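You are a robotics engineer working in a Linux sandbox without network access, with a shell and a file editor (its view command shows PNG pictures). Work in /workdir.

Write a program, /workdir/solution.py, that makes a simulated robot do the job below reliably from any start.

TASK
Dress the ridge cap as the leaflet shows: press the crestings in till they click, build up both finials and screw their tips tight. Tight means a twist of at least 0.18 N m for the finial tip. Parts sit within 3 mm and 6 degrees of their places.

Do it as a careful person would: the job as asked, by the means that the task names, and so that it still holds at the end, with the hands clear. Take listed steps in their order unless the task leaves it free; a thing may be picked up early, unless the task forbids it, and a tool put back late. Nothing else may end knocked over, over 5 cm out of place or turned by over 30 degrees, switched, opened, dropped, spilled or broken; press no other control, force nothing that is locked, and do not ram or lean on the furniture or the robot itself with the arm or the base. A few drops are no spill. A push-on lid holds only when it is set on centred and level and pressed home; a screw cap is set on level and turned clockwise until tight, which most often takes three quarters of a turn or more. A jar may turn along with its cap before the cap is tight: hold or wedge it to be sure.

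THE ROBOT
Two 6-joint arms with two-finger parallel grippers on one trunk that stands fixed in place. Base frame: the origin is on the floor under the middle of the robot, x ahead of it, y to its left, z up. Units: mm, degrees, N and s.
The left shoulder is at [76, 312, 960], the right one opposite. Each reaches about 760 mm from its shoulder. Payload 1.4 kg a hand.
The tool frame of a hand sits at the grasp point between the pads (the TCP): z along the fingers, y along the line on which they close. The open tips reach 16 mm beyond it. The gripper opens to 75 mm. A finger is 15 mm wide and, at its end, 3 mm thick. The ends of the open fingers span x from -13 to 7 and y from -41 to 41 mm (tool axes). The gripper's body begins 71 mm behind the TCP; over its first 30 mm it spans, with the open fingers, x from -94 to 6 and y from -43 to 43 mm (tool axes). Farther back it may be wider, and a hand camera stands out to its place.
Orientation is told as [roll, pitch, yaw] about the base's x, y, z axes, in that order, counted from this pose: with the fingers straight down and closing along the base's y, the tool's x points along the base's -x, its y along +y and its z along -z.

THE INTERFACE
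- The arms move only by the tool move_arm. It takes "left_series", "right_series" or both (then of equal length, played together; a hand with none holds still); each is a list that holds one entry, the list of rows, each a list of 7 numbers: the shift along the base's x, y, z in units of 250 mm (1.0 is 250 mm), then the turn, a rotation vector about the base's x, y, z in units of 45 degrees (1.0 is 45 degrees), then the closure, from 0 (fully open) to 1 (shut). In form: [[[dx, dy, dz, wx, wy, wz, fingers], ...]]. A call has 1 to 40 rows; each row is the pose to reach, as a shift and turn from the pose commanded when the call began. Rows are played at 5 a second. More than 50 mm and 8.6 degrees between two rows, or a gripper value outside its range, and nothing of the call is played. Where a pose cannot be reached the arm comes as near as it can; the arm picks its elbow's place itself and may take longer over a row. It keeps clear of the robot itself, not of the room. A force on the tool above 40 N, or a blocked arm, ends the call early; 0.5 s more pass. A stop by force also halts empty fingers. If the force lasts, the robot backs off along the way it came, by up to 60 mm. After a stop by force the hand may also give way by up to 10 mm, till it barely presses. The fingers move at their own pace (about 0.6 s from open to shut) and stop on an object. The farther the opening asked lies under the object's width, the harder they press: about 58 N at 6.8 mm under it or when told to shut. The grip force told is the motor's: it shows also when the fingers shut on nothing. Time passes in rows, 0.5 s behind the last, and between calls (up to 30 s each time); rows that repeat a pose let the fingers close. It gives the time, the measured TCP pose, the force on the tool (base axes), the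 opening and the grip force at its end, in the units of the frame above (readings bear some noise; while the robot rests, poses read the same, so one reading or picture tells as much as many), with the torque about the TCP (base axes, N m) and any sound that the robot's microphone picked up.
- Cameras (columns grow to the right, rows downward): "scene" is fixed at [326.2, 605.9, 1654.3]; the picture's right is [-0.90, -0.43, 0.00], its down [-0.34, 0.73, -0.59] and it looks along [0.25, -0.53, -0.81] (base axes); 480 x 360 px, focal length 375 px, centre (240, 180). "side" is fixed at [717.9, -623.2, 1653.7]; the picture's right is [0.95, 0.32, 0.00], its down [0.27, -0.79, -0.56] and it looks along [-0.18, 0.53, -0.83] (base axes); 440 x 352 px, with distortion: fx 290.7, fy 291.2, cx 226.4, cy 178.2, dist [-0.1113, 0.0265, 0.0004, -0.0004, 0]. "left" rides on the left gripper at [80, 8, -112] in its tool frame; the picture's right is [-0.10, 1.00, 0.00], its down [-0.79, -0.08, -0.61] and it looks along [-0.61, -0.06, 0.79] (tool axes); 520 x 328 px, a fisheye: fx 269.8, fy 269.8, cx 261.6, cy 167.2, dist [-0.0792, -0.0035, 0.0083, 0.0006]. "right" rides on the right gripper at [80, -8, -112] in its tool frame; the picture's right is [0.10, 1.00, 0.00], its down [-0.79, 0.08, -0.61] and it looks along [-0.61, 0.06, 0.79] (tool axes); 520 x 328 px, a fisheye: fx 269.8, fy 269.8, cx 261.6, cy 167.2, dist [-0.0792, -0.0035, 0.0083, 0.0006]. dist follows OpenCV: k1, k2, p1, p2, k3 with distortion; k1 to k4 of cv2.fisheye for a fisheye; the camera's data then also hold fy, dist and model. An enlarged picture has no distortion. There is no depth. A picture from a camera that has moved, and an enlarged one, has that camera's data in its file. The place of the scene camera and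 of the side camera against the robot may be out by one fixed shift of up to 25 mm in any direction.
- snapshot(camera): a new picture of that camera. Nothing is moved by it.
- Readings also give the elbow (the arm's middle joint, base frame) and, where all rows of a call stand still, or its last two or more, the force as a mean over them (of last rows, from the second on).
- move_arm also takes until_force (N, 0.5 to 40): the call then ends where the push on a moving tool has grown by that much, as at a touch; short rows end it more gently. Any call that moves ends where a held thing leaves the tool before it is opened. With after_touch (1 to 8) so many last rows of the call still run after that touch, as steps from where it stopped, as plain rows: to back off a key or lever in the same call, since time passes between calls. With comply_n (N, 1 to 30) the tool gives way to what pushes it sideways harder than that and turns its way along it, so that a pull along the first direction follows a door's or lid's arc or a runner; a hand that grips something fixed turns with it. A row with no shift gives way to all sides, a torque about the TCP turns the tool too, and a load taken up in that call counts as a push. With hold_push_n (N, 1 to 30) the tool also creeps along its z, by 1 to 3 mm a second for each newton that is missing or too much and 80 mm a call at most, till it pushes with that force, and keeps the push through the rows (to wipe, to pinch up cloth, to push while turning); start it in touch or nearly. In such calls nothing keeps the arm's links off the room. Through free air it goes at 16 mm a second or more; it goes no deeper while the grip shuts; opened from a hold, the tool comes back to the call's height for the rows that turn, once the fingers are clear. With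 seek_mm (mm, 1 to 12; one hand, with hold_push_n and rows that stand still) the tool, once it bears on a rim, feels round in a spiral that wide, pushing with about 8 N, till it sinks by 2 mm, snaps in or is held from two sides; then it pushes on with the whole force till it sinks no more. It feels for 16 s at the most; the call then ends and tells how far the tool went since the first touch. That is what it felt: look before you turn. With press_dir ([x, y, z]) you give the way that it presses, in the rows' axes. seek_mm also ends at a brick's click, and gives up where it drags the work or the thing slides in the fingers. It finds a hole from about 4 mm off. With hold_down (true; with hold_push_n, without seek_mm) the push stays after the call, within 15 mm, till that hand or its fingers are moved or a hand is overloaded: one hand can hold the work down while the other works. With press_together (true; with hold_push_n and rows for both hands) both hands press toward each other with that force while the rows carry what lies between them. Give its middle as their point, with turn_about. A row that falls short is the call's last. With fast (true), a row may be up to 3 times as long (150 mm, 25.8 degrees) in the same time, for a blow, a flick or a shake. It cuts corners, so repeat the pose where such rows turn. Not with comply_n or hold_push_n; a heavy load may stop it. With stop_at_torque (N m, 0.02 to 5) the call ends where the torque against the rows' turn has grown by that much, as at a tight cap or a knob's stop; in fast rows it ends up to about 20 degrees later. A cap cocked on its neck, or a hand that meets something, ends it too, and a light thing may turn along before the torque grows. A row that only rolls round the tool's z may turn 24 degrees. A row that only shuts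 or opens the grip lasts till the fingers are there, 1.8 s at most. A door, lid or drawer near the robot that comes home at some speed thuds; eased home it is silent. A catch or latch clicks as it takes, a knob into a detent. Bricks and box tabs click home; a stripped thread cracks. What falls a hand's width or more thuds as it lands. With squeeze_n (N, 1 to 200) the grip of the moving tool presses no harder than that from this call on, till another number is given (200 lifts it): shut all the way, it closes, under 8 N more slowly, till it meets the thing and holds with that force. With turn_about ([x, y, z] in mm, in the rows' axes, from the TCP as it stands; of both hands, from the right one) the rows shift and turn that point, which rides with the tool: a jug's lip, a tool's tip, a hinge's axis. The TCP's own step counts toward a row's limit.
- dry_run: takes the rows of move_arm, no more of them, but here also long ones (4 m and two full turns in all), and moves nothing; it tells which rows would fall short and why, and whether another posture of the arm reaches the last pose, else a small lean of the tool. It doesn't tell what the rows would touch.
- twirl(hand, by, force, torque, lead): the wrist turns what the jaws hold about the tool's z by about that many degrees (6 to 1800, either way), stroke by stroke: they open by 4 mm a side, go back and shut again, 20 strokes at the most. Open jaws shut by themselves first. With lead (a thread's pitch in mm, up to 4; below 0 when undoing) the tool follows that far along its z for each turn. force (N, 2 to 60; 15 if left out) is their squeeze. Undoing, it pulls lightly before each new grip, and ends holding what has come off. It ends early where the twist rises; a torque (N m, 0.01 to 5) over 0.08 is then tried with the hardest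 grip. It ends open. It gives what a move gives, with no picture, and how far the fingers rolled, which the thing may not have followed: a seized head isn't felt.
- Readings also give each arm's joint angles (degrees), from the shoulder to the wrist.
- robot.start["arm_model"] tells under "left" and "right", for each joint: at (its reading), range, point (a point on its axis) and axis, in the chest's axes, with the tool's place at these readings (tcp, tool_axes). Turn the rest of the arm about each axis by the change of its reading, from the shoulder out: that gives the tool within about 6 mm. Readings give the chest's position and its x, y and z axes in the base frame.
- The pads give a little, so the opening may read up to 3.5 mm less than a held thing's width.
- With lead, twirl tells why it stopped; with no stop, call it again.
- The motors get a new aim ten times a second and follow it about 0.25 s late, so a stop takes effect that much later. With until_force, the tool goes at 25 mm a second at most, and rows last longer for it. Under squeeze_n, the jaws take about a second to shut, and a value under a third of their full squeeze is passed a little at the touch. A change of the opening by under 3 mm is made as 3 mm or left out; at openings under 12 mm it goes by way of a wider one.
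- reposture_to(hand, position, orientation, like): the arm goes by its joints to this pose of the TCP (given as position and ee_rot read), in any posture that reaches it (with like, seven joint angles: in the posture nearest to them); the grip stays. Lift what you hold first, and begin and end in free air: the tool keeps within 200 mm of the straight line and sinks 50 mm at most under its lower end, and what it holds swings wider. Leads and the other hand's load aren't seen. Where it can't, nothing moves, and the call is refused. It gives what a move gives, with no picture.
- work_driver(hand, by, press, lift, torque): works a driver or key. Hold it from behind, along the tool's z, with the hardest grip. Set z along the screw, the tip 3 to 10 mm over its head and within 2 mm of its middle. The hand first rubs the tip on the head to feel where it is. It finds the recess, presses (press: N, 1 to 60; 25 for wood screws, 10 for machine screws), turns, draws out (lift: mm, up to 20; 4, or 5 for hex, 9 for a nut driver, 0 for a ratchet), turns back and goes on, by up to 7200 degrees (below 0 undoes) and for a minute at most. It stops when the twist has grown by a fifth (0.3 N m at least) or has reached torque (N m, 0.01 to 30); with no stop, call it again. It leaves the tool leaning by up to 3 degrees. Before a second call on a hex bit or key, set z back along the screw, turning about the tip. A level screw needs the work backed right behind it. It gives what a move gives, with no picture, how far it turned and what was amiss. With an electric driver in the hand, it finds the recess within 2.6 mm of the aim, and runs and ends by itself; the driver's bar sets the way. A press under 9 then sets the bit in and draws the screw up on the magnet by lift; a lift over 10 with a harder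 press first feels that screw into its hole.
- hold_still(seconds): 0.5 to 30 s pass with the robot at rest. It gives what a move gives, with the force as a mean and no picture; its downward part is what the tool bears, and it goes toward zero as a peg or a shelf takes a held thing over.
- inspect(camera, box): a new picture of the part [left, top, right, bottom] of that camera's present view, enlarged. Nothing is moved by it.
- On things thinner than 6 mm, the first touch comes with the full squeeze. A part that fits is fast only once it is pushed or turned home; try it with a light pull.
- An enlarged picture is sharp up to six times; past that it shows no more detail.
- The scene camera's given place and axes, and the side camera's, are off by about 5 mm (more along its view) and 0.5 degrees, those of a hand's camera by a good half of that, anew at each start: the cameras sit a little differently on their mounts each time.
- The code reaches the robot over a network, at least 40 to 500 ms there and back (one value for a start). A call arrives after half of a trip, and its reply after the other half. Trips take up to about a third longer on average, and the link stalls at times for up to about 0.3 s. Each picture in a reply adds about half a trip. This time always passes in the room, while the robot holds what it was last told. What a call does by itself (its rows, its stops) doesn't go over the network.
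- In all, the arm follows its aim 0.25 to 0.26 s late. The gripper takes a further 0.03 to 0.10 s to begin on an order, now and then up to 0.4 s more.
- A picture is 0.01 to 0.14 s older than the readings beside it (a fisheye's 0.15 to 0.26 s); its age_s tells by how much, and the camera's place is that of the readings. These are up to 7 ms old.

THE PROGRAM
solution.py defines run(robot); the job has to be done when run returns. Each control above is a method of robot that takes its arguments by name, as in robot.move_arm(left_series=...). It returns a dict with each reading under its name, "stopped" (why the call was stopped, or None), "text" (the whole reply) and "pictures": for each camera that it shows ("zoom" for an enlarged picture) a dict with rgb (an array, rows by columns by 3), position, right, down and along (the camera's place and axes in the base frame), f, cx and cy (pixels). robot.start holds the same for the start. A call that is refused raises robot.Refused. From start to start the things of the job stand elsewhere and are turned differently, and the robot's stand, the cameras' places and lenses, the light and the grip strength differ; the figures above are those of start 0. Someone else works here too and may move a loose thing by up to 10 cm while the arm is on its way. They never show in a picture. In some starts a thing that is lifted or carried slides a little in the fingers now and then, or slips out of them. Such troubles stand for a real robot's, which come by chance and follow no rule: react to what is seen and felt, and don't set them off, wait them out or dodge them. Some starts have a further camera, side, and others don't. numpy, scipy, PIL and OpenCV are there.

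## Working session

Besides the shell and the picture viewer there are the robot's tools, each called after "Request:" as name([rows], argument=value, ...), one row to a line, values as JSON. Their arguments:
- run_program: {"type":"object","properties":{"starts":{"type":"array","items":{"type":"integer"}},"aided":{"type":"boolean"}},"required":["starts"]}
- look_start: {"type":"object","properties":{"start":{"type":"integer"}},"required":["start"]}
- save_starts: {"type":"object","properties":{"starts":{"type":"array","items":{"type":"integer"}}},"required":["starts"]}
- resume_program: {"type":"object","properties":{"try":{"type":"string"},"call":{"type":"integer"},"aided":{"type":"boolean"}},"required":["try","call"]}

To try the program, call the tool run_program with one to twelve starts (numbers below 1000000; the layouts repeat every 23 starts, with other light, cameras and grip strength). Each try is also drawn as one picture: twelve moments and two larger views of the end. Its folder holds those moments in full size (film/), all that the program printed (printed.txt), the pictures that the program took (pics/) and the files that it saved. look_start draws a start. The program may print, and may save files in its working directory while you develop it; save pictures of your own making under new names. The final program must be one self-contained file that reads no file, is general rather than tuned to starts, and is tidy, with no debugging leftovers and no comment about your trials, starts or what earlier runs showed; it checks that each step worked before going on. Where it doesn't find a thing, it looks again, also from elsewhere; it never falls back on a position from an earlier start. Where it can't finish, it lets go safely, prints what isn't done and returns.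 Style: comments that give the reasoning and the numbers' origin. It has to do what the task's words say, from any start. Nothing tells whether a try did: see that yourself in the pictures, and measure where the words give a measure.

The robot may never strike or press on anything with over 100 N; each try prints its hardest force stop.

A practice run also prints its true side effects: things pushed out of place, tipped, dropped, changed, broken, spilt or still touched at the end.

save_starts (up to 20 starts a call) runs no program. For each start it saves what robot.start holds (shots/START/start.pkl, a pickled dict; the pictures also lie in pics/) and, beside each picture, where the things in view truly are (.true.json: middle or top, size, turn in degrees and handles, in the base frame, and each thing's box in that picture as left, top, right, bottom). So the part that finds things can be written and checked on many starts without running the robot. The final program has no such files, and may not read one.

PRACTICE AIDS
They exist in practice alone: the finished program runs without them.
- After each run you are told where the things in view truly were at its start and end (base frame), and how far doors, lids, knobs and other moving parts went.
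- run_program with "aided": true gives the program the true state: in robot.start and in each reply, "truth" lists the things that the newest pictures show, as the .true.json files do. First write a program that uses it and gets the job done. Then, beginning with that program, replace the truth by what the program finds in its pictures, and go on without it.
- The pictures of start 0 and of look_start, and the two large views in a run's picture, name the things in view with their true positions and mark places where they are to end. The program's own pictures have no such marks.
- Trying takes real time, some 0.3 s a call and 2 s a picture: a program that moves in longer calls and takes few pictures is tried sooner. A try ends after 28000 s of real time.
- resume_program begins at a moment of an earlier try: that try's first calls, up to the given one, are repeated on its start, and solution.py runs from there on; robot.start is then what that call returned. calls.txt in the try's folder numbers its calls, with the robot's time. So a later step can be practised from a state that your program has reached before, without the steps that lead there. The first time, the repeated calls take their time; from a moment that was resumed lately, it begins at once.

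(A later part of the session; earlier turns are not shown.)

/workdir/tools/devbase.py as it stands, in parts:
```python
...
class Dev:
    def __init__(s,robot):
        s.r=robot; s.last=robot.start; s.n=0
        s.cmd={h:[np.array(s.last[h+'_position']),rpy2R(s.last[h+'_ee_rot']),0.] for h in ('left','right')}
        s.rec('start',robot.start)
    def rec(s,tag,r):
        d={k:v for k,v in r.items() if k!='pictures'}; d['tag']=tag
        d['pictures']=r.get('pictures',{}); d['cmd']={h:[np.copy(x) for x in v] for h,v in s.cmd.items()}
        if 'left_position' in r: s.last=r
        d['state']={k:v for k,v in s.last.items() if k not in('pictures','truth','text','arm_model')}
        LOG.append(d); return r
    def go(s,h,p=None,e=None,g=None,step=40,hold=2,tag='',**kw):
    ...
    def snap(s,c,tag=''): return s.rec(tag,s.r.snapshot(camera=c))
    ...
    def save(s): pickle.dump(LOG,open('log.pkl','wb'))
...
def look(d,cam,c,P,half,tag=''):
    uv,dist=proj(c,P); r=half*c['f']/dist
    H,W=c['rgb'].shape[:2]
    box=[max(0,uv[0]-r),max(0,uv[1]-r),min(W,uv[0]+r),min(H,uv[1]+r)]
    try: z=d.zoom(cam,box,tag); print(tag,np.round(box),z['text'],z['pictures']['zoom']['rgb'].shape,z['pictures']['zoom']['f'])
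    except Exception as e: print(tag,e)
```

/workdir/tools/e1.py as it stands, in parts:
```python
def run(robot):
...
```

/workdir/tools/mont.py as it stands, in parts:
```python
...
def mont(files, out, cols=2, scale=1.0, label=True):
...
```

View /workdir/v/a.png

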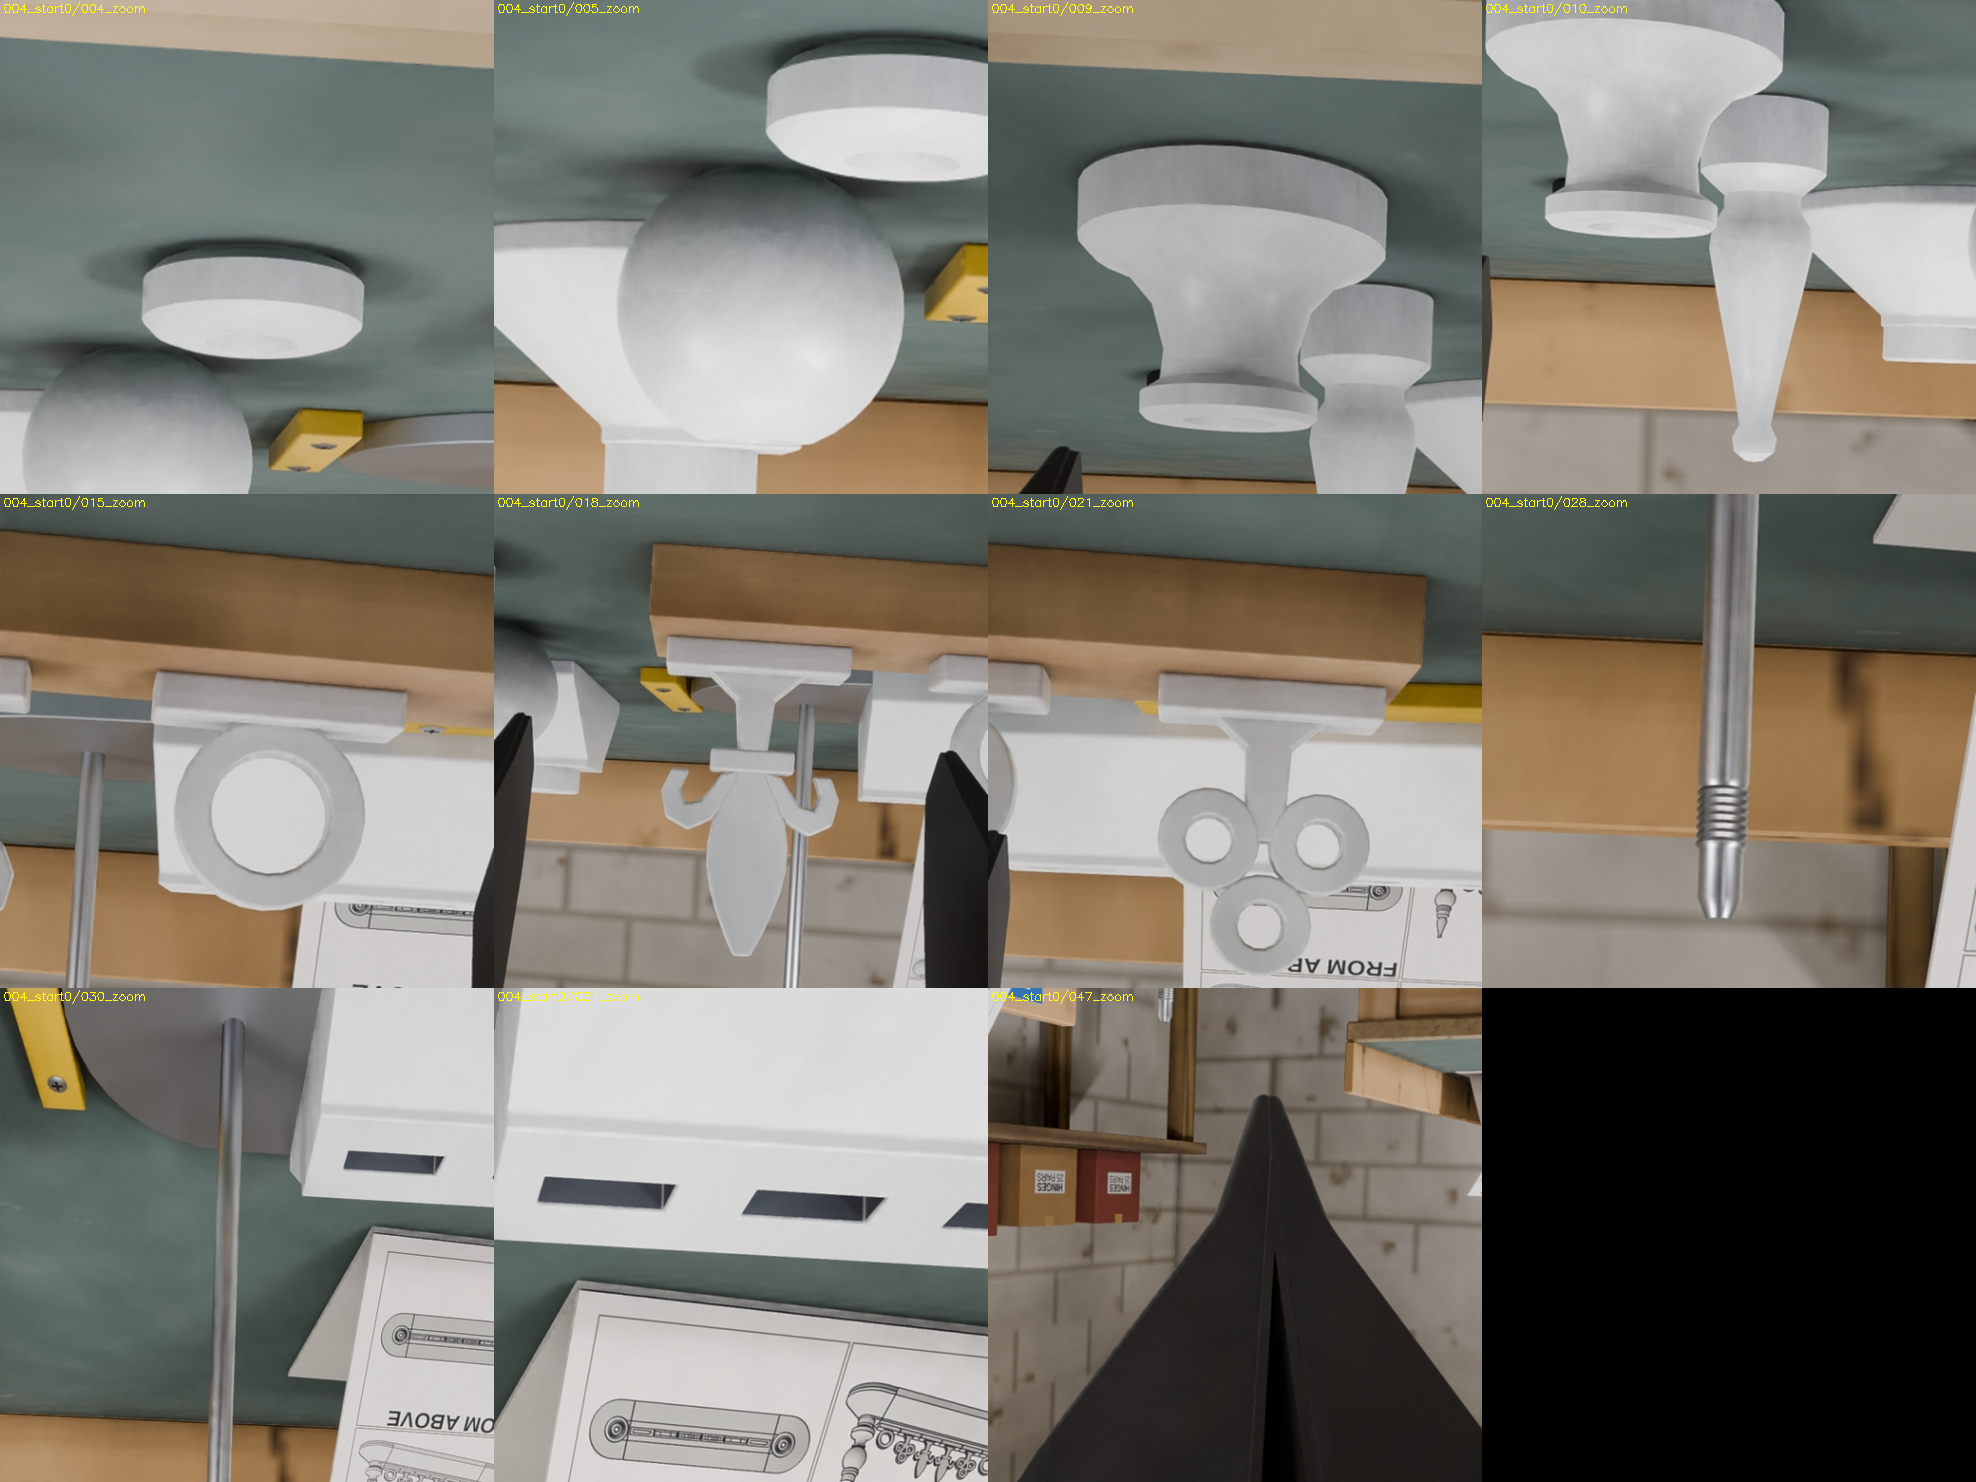

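View /workdir/v/b.png

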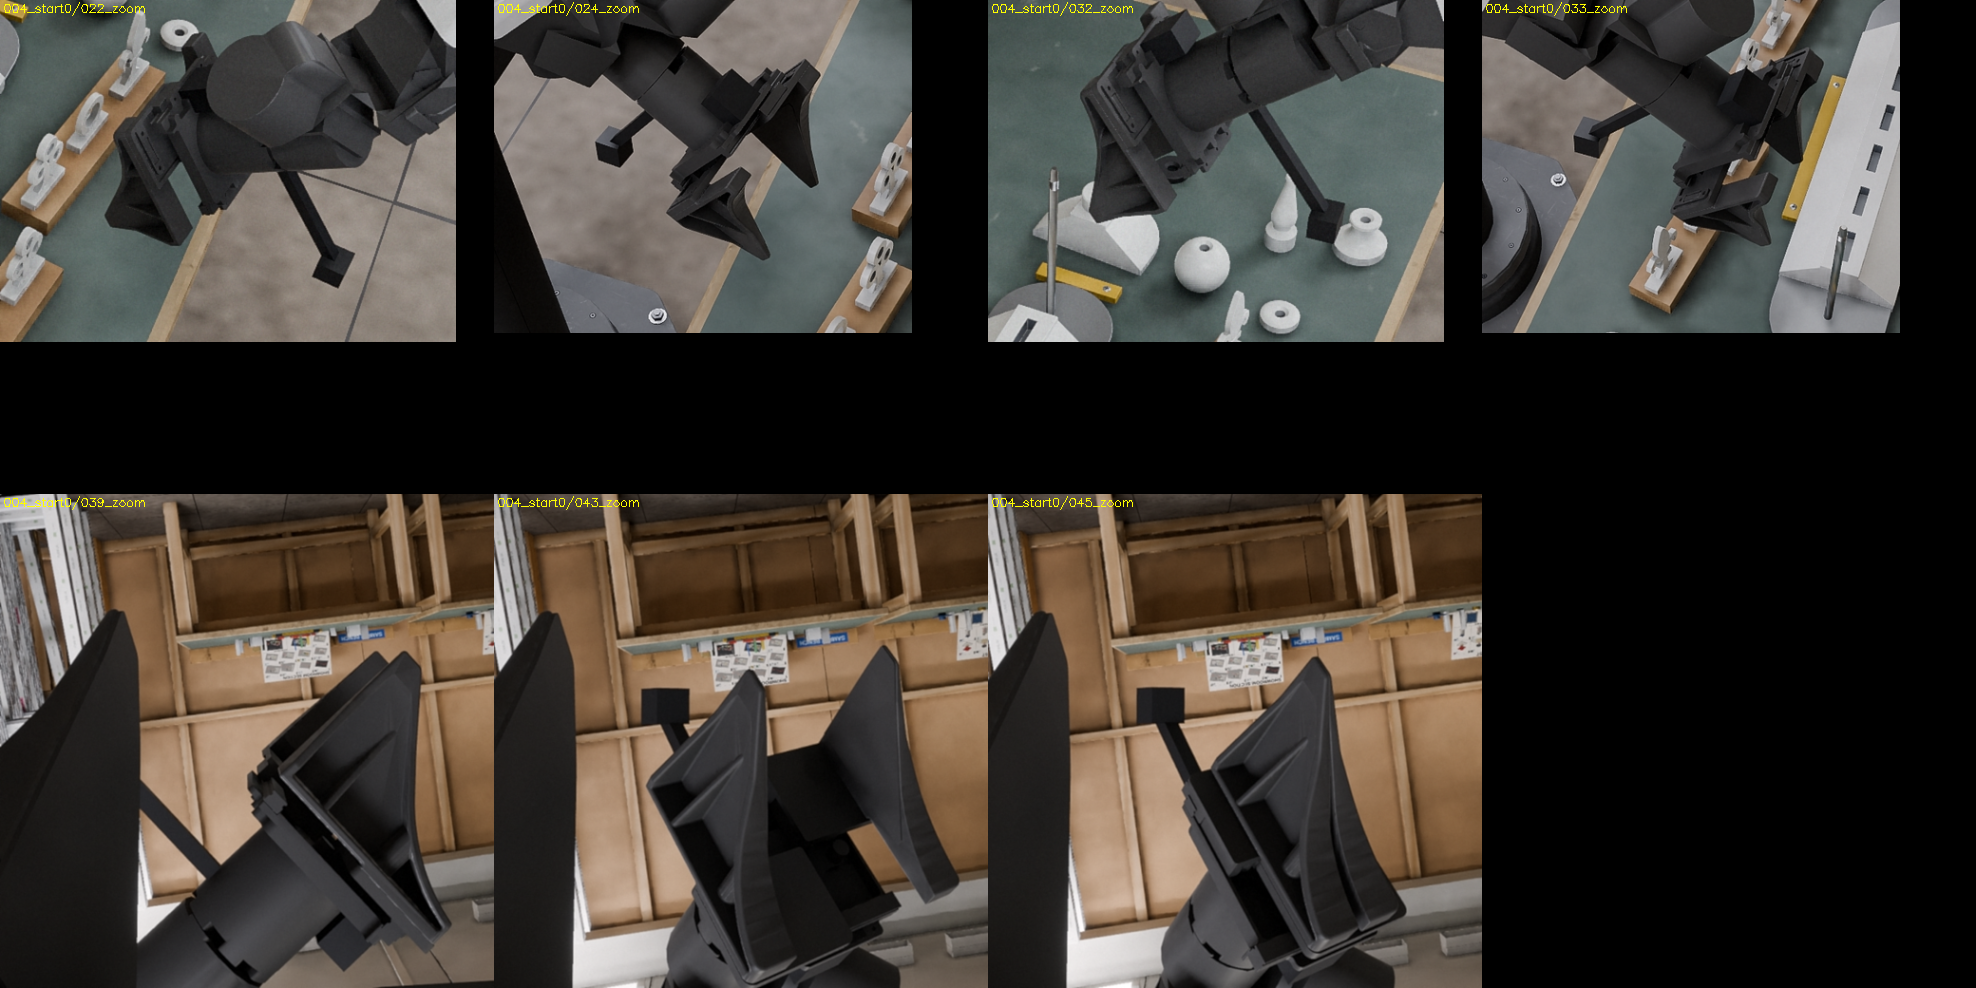

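```bash
mkdir -p /workdir/src; cd /workdir; cat > tools/geo.py <<'EOF'
import numpy as np, cv2
from scipy.spatial.transform import Rotation as Rot

def unit(v):
    v=np.asarray(v,float); return v/np.linalg.norm(v,axis=-1,keepdims=True)
def turn(w): return cv2.Rodrigues(np.radians(np.asarray(w,float)))[0]
def pose(p=(0,0,0),R=np.eye(3)):
    T=np.eye(4); T[:3,:3]=R; T[:3,3]=p; return T
def inv(T): return pose(-T[:3,:3].T@T[:3,3],T[:3,:3].T)
def apply(T,X): return np.asarray(X,float)@T[:3,:3].T+T[:3,3]
def standing(x,y,z,yaw=0): return pose((x,y,z),turn((0,0,yaw)))

def lathe(profile,n=32,a0=0,a1=360):
    """profile: (r,z) from bottom to top along the outside"""
    a=np.radians(np.linspace(a0,a1,n+1))[:n if a1-a0==360 else n+1]
    return loft([np.c_[r*np.cos(a),r*np.sin(a),np.full(len(a),z)] for r,z in profile])
def loft(rings):
    rings=np.array(rings,float); m,n=rings.shape[:2]
    i=np.arange(m*n).reshape(m,n); j=np.roll(i,-1,1)
    F=[np.stack([i[:-1],j[:-1],j[1:]],-1).reshape(-1,3),np.stack([i[:-1],j[1:],i[1:]],-1).reshape(-1,3),
       np.c_[np.full(n,m*n),j[0],i[0]],np.c_[np.full(n,m*n+1),i[-1],j[-1]]]
    return np.vstack([rings.reshape(-1,3),rings[0].mean(0),rings[-1].mean(0)]),np.vstack(F)
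def plate(outline,t):
    """outline (x,z) counter-clockwise, star-shaped; thickness along y"""
    o=np.array(outline,float)
    return loft([np.c_[o[:,0],np.full(len(o),y),o[:,1]] for y in (t/2,-t/2)])
def box(x0,x1,y0,y1,z0,z1):
    return loft([[(x0,y0,z),(x1,y0,z),(x1,y1,z),(x0,y1,z)] for z in (z0,z1)])
def hoop(x,z,r0,r1,t,n=24):
    V,F=lathe([(r0,-t/2),(r1,-t/2),(r1,t/2),(r0,t/2),(r0,-t/2)],n)
    F=F[:-2*n]; F=np.where(F>=4*n,F-4*n,F)
    return np.c_[V[:4*n,0]+x,-V[:4*n,2],V[:4*n,1]+z],F
def moved(piece,T): return apply(T,piece[0]),piece[1]

class Shape:
    def __init__(s,pieces,crease=28):
        o=np.cumsum([0]+[len(v) for v,f in pieces])
        s.V=np.vstack([v for v,f in pieces]); s.F=np.vstack([f+k for (v,f),k in zip(pieces,o)])
        t=s.V[s.F]; N=np.cross(t[:,1]-t[:,0],t[:,2]-t[:,0]); s.N=N/(np.linalg.norm(N,axis=1,keepdims=True)+1e-9)
        e=np.sort(np.stack([s.F,np.roll(s.F,-1,1)],-1).reshape(-1,2),1)
        k=np.lexsort(e.T); s.E=e[k[::2]]; s.EF=(k//3).reshape(-1,2)
        s.crease=(s.N[s.EF[:,0]]*s.N[s.EF[:,1]]).sum(1)<np.cos(np.radians(crease))
    def facing(s,eye): return ((eye-s.V[s.F[:,0]])*s.N).sum(1)>0

class View:
    def __init__(s,pic):
        s.rgb=pic['rgb']; s.h,s.w=s.rgb.shape[:2]
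        U,_,Vt=np.linalg.svd(np.column_stack([pic['right'],pic['down'],pic['along']]))
        s.T=pose(pic['position'],U@Vt)
        s.f=np.array([pic['f'],pic.get('fy',pic['f'])]); s.c=np.array([pic['cx'],pic['cy']])-0.5
        s.model=pic.get('model'); s.dist=pic.get('dist')
        s.img=cv2.GaussianBlur(np.sqrt(s.rgb.astype(np.float32)/255)*255,(0,0),0.8)
    def pixels(s,X):
        X=np.atleast_2d(X)
        if s.model=='fisheye':
            r=np.hypot(X[:,0],X[:,1])+1e-9; t=np.arctan2(r,X[:,2])
            m=X[:,:2]*(t*np.polyval(list(s.dist[::-1])+[1],t*t)/r)[:,None]
        else:
            m=X[:,:2]/np.maximum(X[:,2:],1e-3)
            if s.model:
                r2=(m*m).sum(1,keepdims=True); m=m*(1+s.dist[0]*r2+s.dist[1]*r2*r2)
        return m*s.f+s.c

def hidden(X,solids,slack=0.6):
    """X in camera frame; solids: (shape, pose in camera frame)"""
    out=np.zeros(len(X),bool); L=np.linalg.norm(X,axis=1); D=(X/L[:,None])
    for sh,T in solids:
        t=apply(T,sh.V)[sh.F[sh.facing(inv(T)[:3,3])]]
        if not len(t): continue
        C=np.cross(t,np.roll(t,-1,1)); det=(C[:,0]*t[:,2]).sum(1)
        a,b,c=(D@C[:,k].T for k in range(3))
        i,j=np.nonzero((a<=0)&(b<=0)&(c<=0))
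        depth=det[j]/(a[i,j]+b[i,j]+c[i,j]-1e-12)
        out[i[(depth>0)&(depth<L[i]-slack)]]=True
    return out

def contour(view,sh,T,others=(),spacing=5,margin=3):
    """samples of visible edges: edge index, fraction, is silhouette. T: object in camera frame"""
    fr=sh.facing(inv(T)[:3,3])[sh.EF]; sil=fr[:,0]!=fr[:,1]
    k=np.nonzero(sil|(sh.crease&fr[:,0]))[0]
    V=apply(T,sh.V); A,B=V[sh.E[k,0]],V[sh.E[k,1]]
    ln=np.linalg.norm(np.cross(unit(A),unit(B)),axis=1)*view.f[0]
    cum=np.r_[0,np.cumsum(ln)]; at=np.arange(spacing/2,cum[-1],spacing)
    i=np.searchsorted(cum,at)-1; t=(at-cum[i])/ln[i]; e=k[i]
    X=A[i]+(B[i]-A[i])*t[:,None]; uv=view.pixels(X)
    ok=(X[:,2]>20)&(uv>margin).all(1)&(uv<(view.w-1-margin,view.h-1-margin)).all(1)
    ok[ok]=~hidden(X[ok],[(sh,T)]+list(others))
    e,t,X,uv=e[ok],t[ok],X[ok],uv[ok]
    d=unit(view.pixels(X+0.01*(B-A)[i][ok])-uv) if ok.any() else np.zeros((0,2))
    return e,t,uv,np.c_[d[:,1],-d[:,0]],sil[e]

def edges_along(view,uv,n,reach):
    s=np.arange(-reach-2,reach+2.1); tg=np.c_[-n[:,1],n[:,0]]
    prof=0
    for o in (-2,0,2):
        P=(uv[:,None]+o*tg[:,None]+s[None,:,None]*n[:,None]).astype(np.float32)
        prof=prof+cv2.remap(view.img,P[...,0],P[...,1],cv2.INTER_LINEAR,borderMode=cv2.BORDER_REPLICATE)/3
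    g=np.linalg.norm(prof[:,2:]-prof[:,:-2],axis=2)/2/np.sqrt(3)
    l,m,r=g[:,:-2],g[:,1:-1],g[:,2:]; s=s[2:-2]
    peak=(m>=l)&(m>r)
    sc=np.where(peak,m/(m+2.5),0)*np.exp(-0.5*(s/(0.7*reach))**2)
    k=sc.argmax(1); i=np.arange(len(k))
    off=s[k]+0.5*(l[i,k]-r[i,k])/np.minimum(l[i,k]-2*m[i,k]+r[i,k],-1e-6)
    return np.clip(off,-reach,reach),np.where(peak[i,k],m[i,k],0)
EOF
cat > tools/shapes0.py <<'EOF'
from geo import *
P0=dict(
 collar=dict(r=17,rc=13.5,z0=3,z1=9,h=12,rk=7.5),
 washer=dict(r=17,h=8,rk=7.5,c=0.8),
 pedestal=dict(r=24,z0=9,r1=16.5,z1=15,r2=12.5,z2=20,r3=11,z3=29,r4=14,z4=31,z5=34.5,r6=13,h=36,rk=7.5),
 globe=dict(r=23.6,h=44,zc=22,rk=7),
 tip=dict(r=14,z0=14,r1=9,z1=20,r2=11.5,z2=29,r3=3.5,z3=70,r4=5,z4=73,z5=76,r6=2.5,h=79),
 hood=dict(r=55,z0=4,rt=16,z1=42,rb=15,h=54,b=25,rk=6,wt=16),
 ring=dict(w=24,t=7,fh=6.5,zc=24,r0=11,r1=18,th=6),
 clover=dict(w=24,t=7,fh=6.5,sw=4.5,fw=12,fz=13,zs=33,x1=12,z1=33,z2=50.5,r0=5,r1=10.5,th=6),
 lily=dict(w=24,t=7,fh=6.5,sw=4.3,fw=12,fz=13,b0=27,b1=32,bw=11,bt=5,l0=4,lw=10.5,lz=54,lw1=9,lz1=43,lw2=8,lz2=66,lt=2.5,h=80,th=6),
 ridge=dict(half=155,wb=52,zb=4,ze=10,wt=13,zt=49,rod=180,rr=4,zr=176,zth0=158,zth1=166,rp=3.2,zp=172,re=2,pr=55,pc=180,sl=12.5,sw=4,pitch=50),
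)
def bore(rk,h,rh=4.5): return [(rk,h),(rh,h-(rk-rh)),(rh,h-(rk-rh)-2)]
def build(kind,p):
    g=type('P',(),p)
    if kind=='collar': return [lathe([(g.rc,0),(g.r,g.z0),(g.r,g.z1),(g.rc,g.h)]+bore(g.rk,g.h))]
    if kind=='washer': return [lathe([(g.r-g.c,0),(g.r,g.c),(g.r,g.h-g.c),(g.r-g.c,g.h)]+bore(g.rk,g.h))]
    if kind=='pedestal': return [lathe([(g.r,0),(g.r,g.z0),(g.r1,g.z1),(g.r2,g.z2),(g.r3,g.z3),(g.r4,g.z4),(g.r4,g.z5),(g.r6,g.h)]+bore(g.rk,g.h))]
    if kind=='globe':
        a=np.linspace(np.arcsin(-g.zc/g.r),np.arcsin((g.h-g.zc)/g.r),15)
        return [lathe([(g.r*np.cos(t),g.zc+g.r*np.sin(t)) for t in a]+bore(g.rk,g.h))]
    if kind=='tip': return [lathe([(g.r,0),(g.r,g.z0),(g.r1,g.z1),(g.r2,g.z2),(g.r3,g.z3),(g.r4,g.z4),(g.r4,g.z5),(g.r6,g.h)])]
    if kind=='hood':
        a=np.radians(np.linspace(-90,90,17))
        ring=lambda r,z: [(r*np.cos(t),r*np.sin(t),z) for t in a]+[(-g.b,r,z),(-g.b,-r,z)]
        return [loft([ring(g.r,0),ring(g.r,g.z0),ring(g.rt,g.z1)]),lathe([(g.rb,g.z1-1),(g.rb,g.h)]+bore(g.rk,g.h))]
    if kind in('ring','clover','lily'):
        out=[box(-g.w,g.w,-g.t,g.t,0,g.fh)]
        if kind=='ring': return out+[hoop(0,g.zc,g.r0,g.r1,g.th)]
        out+=[plate([(-g.fw,g.fh-.5),(g.fw,g.fh-.5),(g.sw,g.fz),(-g.sw,g.fz)],g.th)]
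        if kind=='clover':
            return out+[box(-g.sw,g.sw,-g.th/2,g.th/2,g.fz-1,g.zs),hoop(g.x1,g.z1,g.r0,g.r1,g.th),hoop(-g.x1,g.z1,g.r0,g.r1,g.th),hoop(0,g.z2,g.r0,g.r1,g.th)]
        half=[(g.l0,g.b1-.5),(g.lw1,g.lz1),(g.lw,g.lz),(g.lw2,g.lz2),(g.lt,g.h)]
        return out+[box(-g.sw,g.sw,-g.th/2,g.th/2,g.fz-1,g.b0+1),box(-g.bw,g.bw,-g.bt,g.bt,g.b0,g.b1),plate(half+[(-x,z) for x,z in half[::-1]],g.th)]
    if kind=='ridge':
        sec=[(-g.wb,g.zb),(g.wb,g.zb),(g.wb,g.ze),(g.wt,g.zt),(-g.wt,g.zt),(-g.wb,g.ze)]
        body=moved(plate(sec,2*g.half),standing(0,0,0,90))
        a=np.radians(np.linspace(-90,90,17)); o=[(g.pc+g.pr*np.cos(t),g.pr*np.sin(t)) for t in a]; o+=[(-x,-y) for x,y in o]
        out=[body,loft([[(x,y,z) for x,y in o] for z in (0,g.zb)])]
        for sx in (-1,1): out.append(moved(lathe([(g.rr,g.zb-1),(g.rr,g.zth1),(g.rp,g.zth1+.2),(g.rp,g.zp),(g.re,g.zr)],16),standing(sx*g.rod,0,0)))
        for k in range(6):
            x=(k-2.5)*g.pitch; out.append(box(x-g.sl,x+g.sl,-g.sw,g.sw,g.zt-1,g.zt+.01))
        return out
EOF
cat > tools/ba.py <<'EOF'
"""offline joint fit of camera drifts, object poses and shapes"""
from geo import *
import shapes0, pickle, copy
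def dT(x,c): # small motion about centre c
    R=turn(x[3:]); return pose(c+x[:3]-R@c,R)
class BA:
    def __init__(s,P): s.P=P; s.objs={}; s.views=[]; s.D={}; s.C={}; s.sh={}; s.extra={}; s.osig={}; s.o0={}
    def shapes(s):
        s.sh={k:Shape(shapes0.build(k,p)) for k,p in s.P.items()}
    def Tco(s,v,o): return inv(v.T)@s.D[v.grp]@s.objs[o][1]
    def step(s,reach,free_shape={},free_obj=True,views=None,sig=None,free_D=True):
        s.shapes(); views=views or s.views
        idx={}; n=0
        for g in dict.fromkeys(v.grp for v in views): idx['D',g]=n; n+=6
        for o in s.objs: idx['o',o]=n; n+=6
        dV={}
        for k,names in free_shape.items():
            for a in names:
                idx['s',k,a]=n; n+=1; p=dict(s.P[k]); p[a]+=1e-3
                dV[k,a]=(np.vstack([v for v,f in shapes0.build(k,p)])-s.sh[k].V)/1e-3
        H=np.zeros((n,n)); b=np.zeros(n); stats=[]
        for v in views:
            sol={o:(s.sh[s.objs[o][0]],s.Tco(v,o)) for o in s.objs}
            v.res=[]
            for o,(sh,T) in sol.items():
                if getattr(v,'only',None) and o not in v.only: continue
                uv=v.pixels(apply(T,sh.V))
                if (uv.max(0)<0).any() or (uv.min(0)>(v.w,v.h)).any(): continue
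                e,t,uv,nr,sil=contour(v,sh,T,[x for k,x in sol.items() if k!=o]+getattr(v,'occ',[]))
                if len(e)<5: continue
                off,st=edges_along(v,uv,nr,reach)
                lerp=lambda V: V[sh.E[e,0]]*(1-t[:,None])+V[sh.E[e,1]]*t[:,None]
                Xo=lerp(sh.V); X=apply(T,Xo)
                G=np.stack([((v.pixels(X+0.01*np.eye(3)[k])-uv)*nr).sum(1)/0.01 for k in range(3)],1)
                Jm=np.zeros((len(e),n))
                Gs=G@v.T[:3,:3].T; Xs=apply(v.T,X); i=idx['D',v.grp]
                Jm[:,i:i+3]=Gs; Jm[:,i+3:i+6]=np.cross(Xs-s.C[v.grp],Gs)*np.pi/180
                Go=G@T[:3,:3]; i=idx['o',o]
                Jm[:,i:i+3]=Go; Jm[:,i+3:i+6]=np.cross(Xo,Go)*np.pi/180
                for (k,a),d in dV.items():
                    if k==s.objs[o][0]: Jm[:,idx['s',k,a]]=(lerp(d)*Go).sum(1)
                sg=sig or max(0.6,reach/4)
                w=np.clip((st-0.5)/3,0,1)/(1+(off/sg)**2)**2/sg**2*0.2
                H+=Jm.T@(Jm*w[:,None]); b+=Jm.T@(w*off)
                v.res.append((o,uv,nr,off,st))
        for k,i in idx.items():
            if k[0]=='D': H[i:i+6,i:i+6]+=np.eye(6)*(1e-2 if free_D else 1e9)
            elif k[0]=='o':
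                sg=np.array(s.osig.get(k[1],[.3,.3,.01,.01,.01,.3])) if free_obj else np.full(6,1e-4)
                E=inv(s.objs[k[1]][1])@s.o0[k[1]]; err=np.r_[E[:3,3],Rot.from_matrix(E[:3,:3]).as_rotvec(degrees=True)] if free_obj else 0
                H[i:i+6,i:i+6]+=np.diag(1/sg**2); b[i:i+6]+=err/sg**2
            else: H[i,i]+=1.
        x=np.linalg.solve(H,b)
        for k,i in idx.items():
            if k[0]=='D': s.D[k[1]]=dT(x[i:i+6],s.C[k[1]])@s.D[k[1]]
            elif k[0]=='o': s.objs[k[1]][1]=s.objs[k[1]][1]@dT(x[i:i+6],np.zeros(3))
            else: s.P[k[1]][k[2]]+=x[i]
    def draw(s,v,scale=1):
        s.step(3,views=[v],free_obj=False,free_D=False)
        im=cv2.resize(v.rgb[...,::-1].copy(),None,fx=scale,fy=scale,interpolation=cv2.INTER_CUBIC)
        for o,uv,nr,off,st in v.res:
            for p,a,b in zip(uv,off,st):
                cv2.circle(im,tuple(np.round(((p+.5)*scale-.5)*8).astype(int)),8,(0,200,0) if abs(a)<1 and b>1 else (0,0,255),-1,cv2.LINE_AA,3)
        cv2.putText(im,v.name,(3,12),0,.45,(0,255,255),1)
        return im
    def add(s,name,kind,T,sig=None):
        s.objs[name]=[kind,T]; s.o0[name]=T.copy()
        if sig is not None: s.osig[name]=sig
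    def coarse(s,v,only=None,rng=14):
        """slide the outline over the picture, and turn the drift about the camera to match"""
        s.shapes(); sol={o:(s.sh[s.objs[o][0]],s.Tco(v,o)) for o in s.objs}
        U=[];N=[]
        for o,(sh,T) in sol.items():
            if only and o not in only: continue
            e,t,uv,nr,sil=contour(v,sh,T,[x for k,x in sol.items() if k!=o]); U.append(uv);N.append(nr)
        U=np.vstack(U);N=np.vstack(N)
        k=max(1,v.f[0]/270); im=cv2.GaussianBlur(cv2.resize(v.img,None,fx=1/k,fy=1/k,interpolation=cv2.INTER_AREA).mean(2),(0,0),1)
        gx,gy=cv2.Sobel(im,cv2.CV_32F,1,0)/8,cv2.Sobel(im,cv2.CV_32F,0,1)/8; m=np.hypot(gx,gy)+3; gx/=m; gy/=m
        rng=int(rng*4.7); gx=np.pad(gx,rng+2);gy=np.pad(gy,rng+2); S=0
        for (x,y),(a,b) in zip((U/k).astype(int)+2,N): S=S+(a*gx[y:y+2*rng+1,x:x+2*rng+1]+b*gy[y:y+2*rng+1,x:x+2*rng+1])**2
        j,i=np.unravel_index(S.argmax(),S.shape); d=np.array([i-rng,j-rng])/270
        w=v.T[:3,:3]@np.degrees([-d[1],d[0],0])
        s.D[v.grp]=dT(np.r_[0,0,0,w],v.T[:3,3])@s.D[v.grp]
        return w
def truth_objs(ba,things):
    for t in things:
        kind=t['name'].split()[0 if 'crest' in t['name'] else 1]; x,y,z=t['centre']; yaw=t['yaw']; z=t['foot_top_z'][0]
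        name=kind+('L' if y>-50 else 'R')
        if kind=='hood': T=standing(x,y,z,yaw)@standing(-15,0,0)
        elif 'crest' in t['name']: T=standing(x,y,z+14,yaw)
        else: T=standing(x,y,z,yaw)
        ba.add(name,kind,T,[.3,.3,1,.01,.01,.3] if 'crest' in t['name'] else None)
def load(ba,run):
    L=pickle.load(open(run+'/log.pkl','rb')); g=0
    for i,d in enumerate(L):
        if 'right_position' in d: g=i
        for c,pic in d['pictures'].items():
            cam=c if c!='zoom' else d['tag'].split(':')[-1]
            v=View(pic); v.cam=cam; v.zoom=c=='zoom'; v.state=d['state']; v.cmd=d['cmd']; v.name=f"{run[5:8]}.{i} {d['tag']} {c}"
            v.grp=(run,cam) if cam in('scene','side') else (run,cam,g)
            ba.D.setdefault(v.grp,np.eye(4)); ba.C[v.grp]=np.array(d['state'][cam+'_position']) if cam in('left','right') else np.array([600,0,780.])
            ba.views.append(v)
    return L
EOF
cat > /tmp/a.py <<'EOF'
import sys; sys.path.insert(0,'tools')
from ba import *; from mont import mont
np.set_printoptions(precision=1,suppress=True,linewidth=200)
ba=BA(copy.deepcopy(shapes0.P0)); L=load(ba,'runs/004_start0'); truth_objs(ba,L[0]['truth'])
ba.add('ridge','ridge',standing(672,-46,740,90),[30,30,.01,.01,.01,5])
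ba.add('ringR','ring',standing(525.5,-167,760,-99),[.3,.3,1,.01,.01,.3]); ba.add('tipR','tip',standing(535,-425,740),[30,30,.01,.01,.01,1])
ims=[]
for v in ba.views:
    if not v.zoom and v.cam!='left':
        print(v.name,ba.coarse(v,rng=7))
        for r in (6,6,4,4,3,3,2): ba.step(r,views=[v],free_obj=False)
        ims.append(ba.draw(v))
mont(ims,'v/a.png',4)
EOF
time python3 /tmp/a.py
```

```text
004.0 start scene [ 0.7 -0.   0.2]
004.0 start right [0.7 1.3 0.6]
004.0 start side [ 0.3 -0.1 -0.1]
004.3  right [-0.1  0.7  0.8]
004.7  right [-0.1  1.5  0.7]
004.12  right [-0.2 -2.3  0.9]
004.15  right [-0.3 -2.3  0.8]
004.18  right [-0.2 -1.8  1.6]
004.24  right [ 0.  -0.2 -0.4]
004.40  right [ 0.6 -0.3 -0.6]
real	0m7.074s
user	0m12.396s
sys	0m0.706s
```

View /workdir/v/a.png

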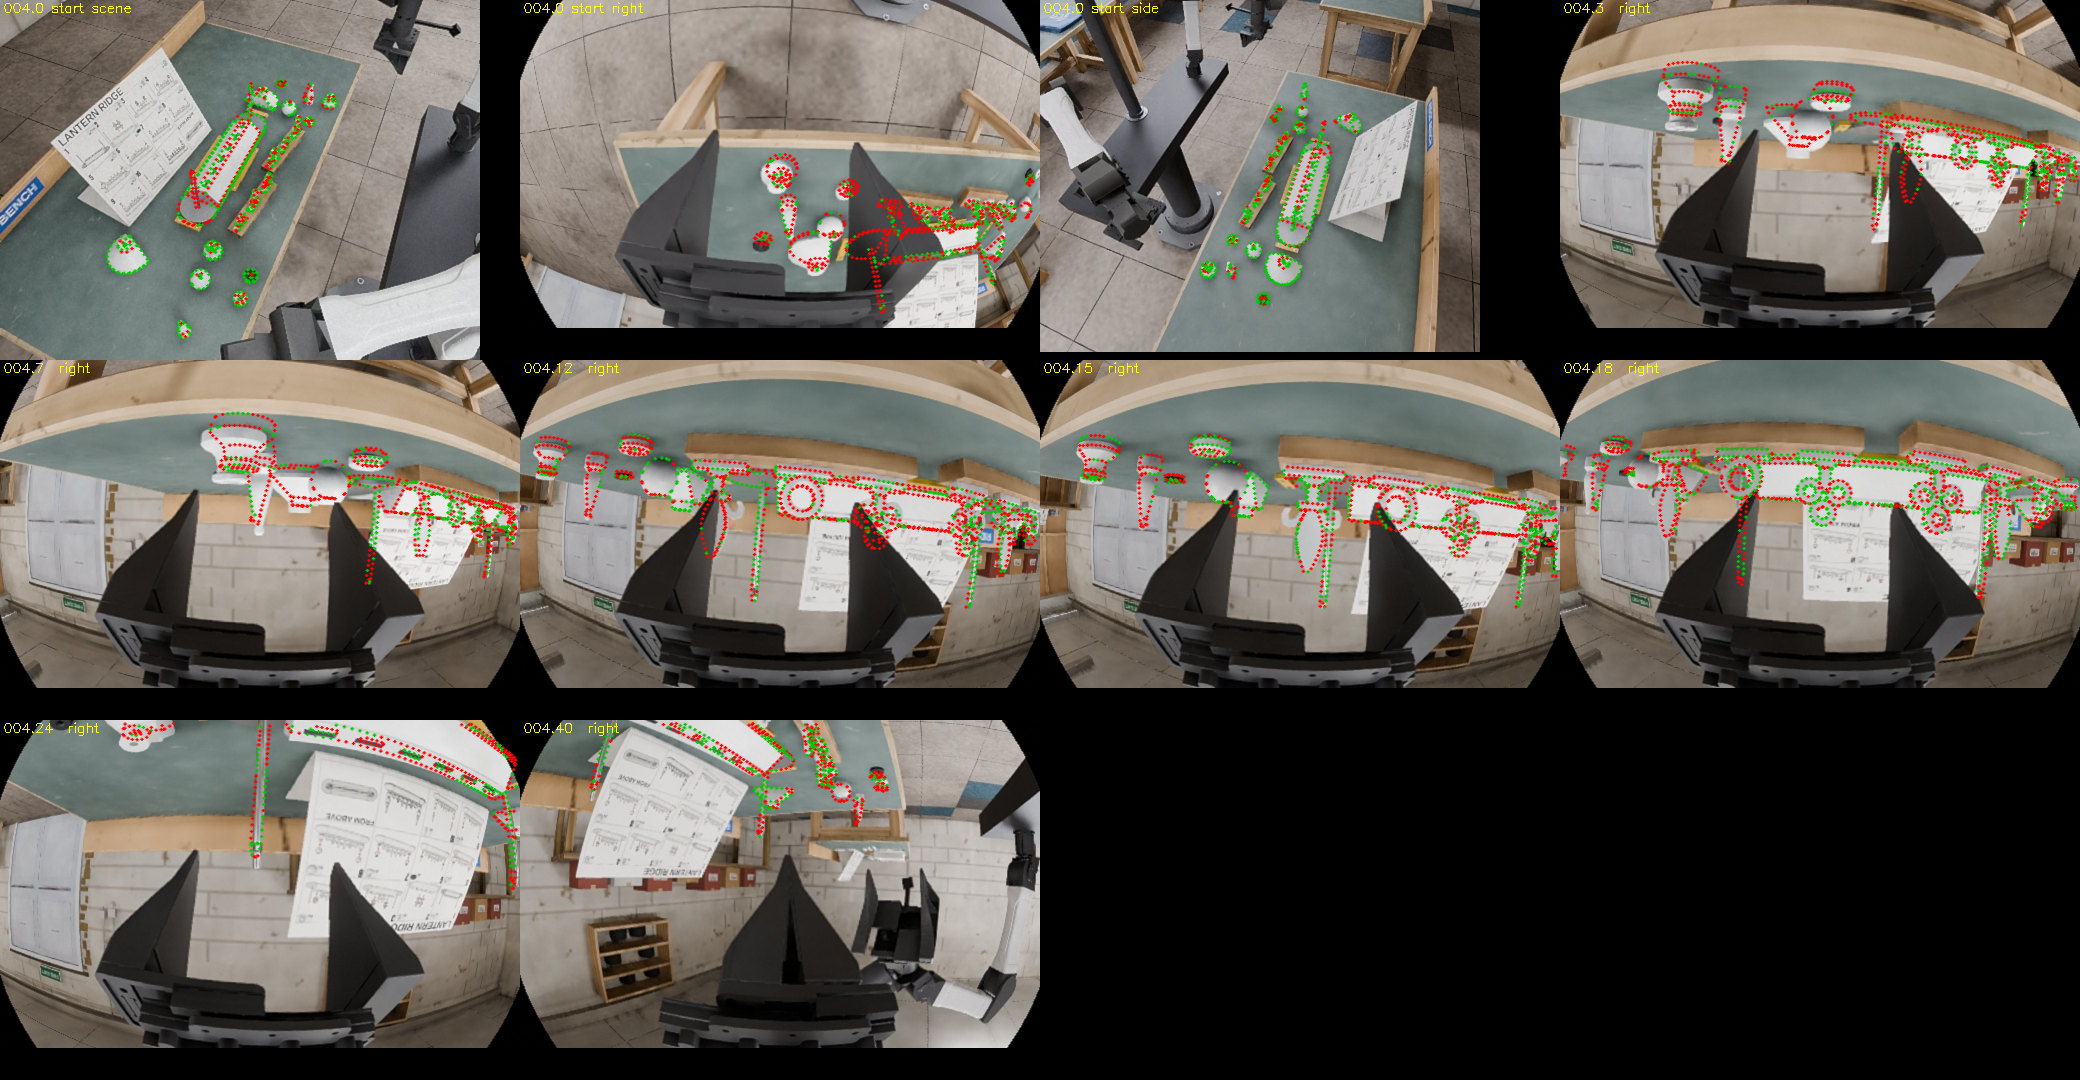

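```bash
cd /workdir; cat > tools/e1.py <<'EOF'
def run(robot):
    d=Dev(robot); sc=robot.start['pictures']['scene']; sd=robot.start['pictures']['side']
    for P,h in (([672,150,770],80),([672,140,880],80),([672,0,780],80),([672,-210,790],95),([773,340,767],80),([565,275,760],80),([453,285,745],80),([538,441,779],80),([530,100,780],85),([676,-370,767],95),([500,-400,767],95)):
        look(d,'scene',sc,P,h,'t')
    for P,h in (([672,-220,770],90),([672,-220,870],90),([672,-50,780],100),([672,130,820],110),([670,-410,767],90),([500,-420,767],90),([530,-290,767],90),([525,-140,780],95)):
        look(d,'side',sd,P,h,'t')
    def at(h,p,e,targets):
        d.go(h,p,e); c=d.snap(h)['pictures'][h]
        for P,half in targets: look(d,h,c,P,half,'t')
    at('right',[560,-400,930],[0,-35,0],[([676,-370,767],80),([650,-468,744],35),([560,-380,760],80)])
    at('right',[640,-440,900],[0,-40,0],[([676,-370,767],80),([650,-468,744],30)])
    at('right',[660,-300,940],[0,-45,-30],[([676,-370,767],80)])
    d.go('right',[600,-300,980],[0,-45,0])
    at('right',[600,-180,940],[0,-40,0],[([672,-210,765],80),([672,-120,790],50),([672,-225,890],40)])
    at('right',[560,-120,900],[0,-50,0],[([672,-200,780],80),([672,-70,780],80),([672,-225,890],50)])
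    d.go('right',[450,-300,950],[0,-40,0])
    at('left',[540,280,920],[0,-30,0],[([571,234,758],40),([560,321,762],40),([453,318,746],35),([773,346,767],80),([672,150,770],90)])
    at('left',[700,340,850],[0,-55,0],[([773,346,767],75)])
    d.go('left',[600,300,950],[0,-45,0])
    at('left',[470,80,900],[0,-30,-7],[([527,68,793],60),([536,139,774],45),([518,-4,783],55)])
    at('left',[450,70,820],[0,-55,-7],[([527,68,793],60),([672,140,840],100)])
    at('left',[450,440,800],[0,-55,0],[([538,441,779],50)])
    d.save()
EOF
cat tools/devbase.py tools/e1.py > solution.py
```

```text
(no output)
```

Request:
run_program(starts=[0])

```text
start 0: the program ran to its end; ended at 45 s after 66 calls; force stops 0; side effects: none; picture: runs/005_start0/film.png
truly, at the start (base frame, mm): end hood middle [773.0, 346.0, 767.0], turned 68.0 degrees; weather washer middle [454.0, 254.0, 744.0], turned 76.0 degrees; finial pedestal middle [571.0, 234.0, 758.0], turned 84.0 degrees; finial globe middle [560.0, 321.0, 762.0], turned 56.0 degrees; finial collar middle [453.0, 318.0, 746.0], turned 77.0 degrees; end hood middle [676.0, -370.0, 767.0], turned -94.0 degrees; weather washer middle [650.0, -468.0, 744.0], turned -98.0 degrees; finial pedestal middle [459.0, -441.0, 758.0], turned -117.0 degrees; finial globe middle [574.0, -339.0, 762.0], turned -76.0 degrees; finial collar middle [494.0, -323.0, 746.0], turned -77.0 degrees; lily cresting middle [527.0, 68.0, 793.0], turned -97.0 degrees; clover cresting middle [518.0, -4.0, 783.0], turned -97.0 degrees; ring cresting middle [536.0, 139.0, 774.0], turned -97.0 degrees; finial tip middle [538.0, 441.0, 779.0], turned -117.0 degrees; lily cresting middle [514.0, -238.0, 793.0], turned -99.0 degrees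; clover cresting middle [537.0, -96.0, 783.0], turned -99.0 degrees
truly, at the end (base frame, mm): end hood middle [773.0, 346.0, 767.0], turned 68.0 degrees; weather washer middle [454.0, 254.0, 744.0], turned 76.0 degrees; finial pedestal middle [571.0, 234.0, 758.0], turned 84.0 degrees; finial globe middle [560.0, 321.0, 762.0], turned 56.0 degrees; finial collar middle [453.0, 318.0, 746.0], turned 77.0 degrees; end hood middle [676.0, -370.0, 767.0], turned -94.0 degrees; weather washer middle [650.0, -468.0, 744.0], turned -98.0 degrees; finial pedestal middle [459.0, -441.0, 758.0], turned -117.0 degrees; finial globe middle [574.0, -339.0, 762.0], turned -76.0 degrees; finial collar middle [494.0, -323.0, 746.0], turned -77.0 degrees; lily cresting middle [527.0, 68.0, 793.0], turned -97.0 degrees; clover cresting middle [518.0, -4.0, 783.0], turned -97.0 degrees; ring cresting middle [536.0, 139.0, 774.0], turned -97.0 degrees; finial tip middle [538.0, 441.0, 779.0], turned -117.0 degrees; lily cresting middle [514.0, -238.0, 793.0], turned -99.0 degrees; clover cresting middle [537.0, -96.0, 783.0], turned -99.0 degrees
y of its own (520, 520, 3) 1010.6
 right cmd [ 450. -300.  950.] [0, -40, 0] -> [457.9, -299.6, 952.1] [-0.3, -41.2, -0.8] F [2.0, 0.2, -0.2] T [0.0, -0.02, -0.04] w 74.9 0.0 q [0.4, 1.8, 0.0, 116.2, 20.8, 91.1, 0.9] t 25.3 stop None [] 1.7
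 left cmd [540. 280. 920.] [0, -30, 0] -> [531.3, 282.3, 920.3] [-0.4, -28.9, -0.7] F [-2.2, 0.6, -0.1] T [0.0, 0.06, 0.0] w 74.9 0.1 q [2.1, 28.2, 0.0, 84.8, 38.0, 90.3, 1.2] t 28.2 stop None [] 1.8
t [173.   0. 249.  73.] 4.51 times; it has an f, cx and cy of its own (520, 520, 3) 1216.9
t [257.   0. 337.  60.] 5.11 times; it has an f, cx and cy of its own (520, 520, 3) 1379.8
t -38 is not a number from 0 to 328
t [262.  81. 363. 182.] 4.59 times; it has an f, cx and cy of its own (520, 520, 3) 1238.2
t [102.  43. 235. 175.] 2.79 times; it has an f, cx and cy of its own (520, 520, 3) 751.8
 left cmd [700. 340. 850.] [0, -55, 0] -> [691.1, 337.8, 848.8] [-0.4, -53.6, 1.3] F [-2.6, 0.2, 1.7] T [-0.02, 0.06, 0.03] w 74.9 0.1 q [-4.0, 52.9, 0.0, 72.4, 1.2, 87.3, -1.6] t 32.1 stop None [] 1.5
t [181.   0. 354. 149.] 2.35 times; it has an f, cx and cy of its own (520, 520, 3) 634.2
 left cmd [600. 300. 950.] [0, -45, 0] -> [605.7, 302.0, 946.2] [0.1, -45.9, -1.1] F [2.2, 0.7, 0.0] T [-0.01, -0.06, -0.04] w 74.9 0.0 q [-0.4, 30.8, 0.0, 82.5, 20.9, 89.0, -1.1] t 34.7 stop None [] 1.4
 left cmd [470.  80. 900.] [0, -30, -7] -> [467.8, 77.4, 903.7] [-0.7, -30.9, -7.9] F [-1.7, 1.8, -0.4] T [-0.04, -0.03, -0.05] w 74.9 0.0 q [30.6, 26.8, 0.0, 91.1, 32.9, 100.7, 19.7] t 37.2 stop None [] 1.7
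t [196.   8. 326. 138.] 3.14 times; it has an f, cx and cy of its own (520, 520, 3) 847.0
t [288.   9. 379. 100.] 3.78 times; it has an f, cx and cy of its own (520, 520, 3) 1020.9
t [132.  20. 242. 130.] 3.33 times; it has an f, cx and cy of its own (520, 520, 3) 899.4
 left cmd [450.  70. 820.] [0, -55, -7] -> [453.0, 66.3, 827.5] [-2.6, -55.3, -4.7] F [0.0, 0.0, 1.8] T [-0.02, 0.05, -0.06] w 74.9 0.0 q [37.5, 26.0, 0.0, 127.6, -25.1, 114.0, 19.8] t 40.3 stop None [] 1.3
t [201.  35. 353. 187.] 2.91 times; it has an f, cx and cy of its own (520, 520, 3) 784.0
t [270.  84. 421. 235.] 2.73 times; it has an f, cx and cy of its own (520, 520, 3) 737.8
 left cmd [450. 440. 800.] [0, -55, 0] -> [447.6, 442.7, 806.6] [1.0, -55.7, 0.4] F [-1.4, -1.0, 0.4] T [0.03, -0.04, 0.01] w 74.9 0.0 q [-26.8, 23.7, 0.0, 140.9, -37.6, 69.4, -15.6] t 44.4 stop None [] 2.0
t [202.  64. 319. 182.] 4.04 times; it has an f, cx and cy of its own (520, 520, 3) 1089.6
```

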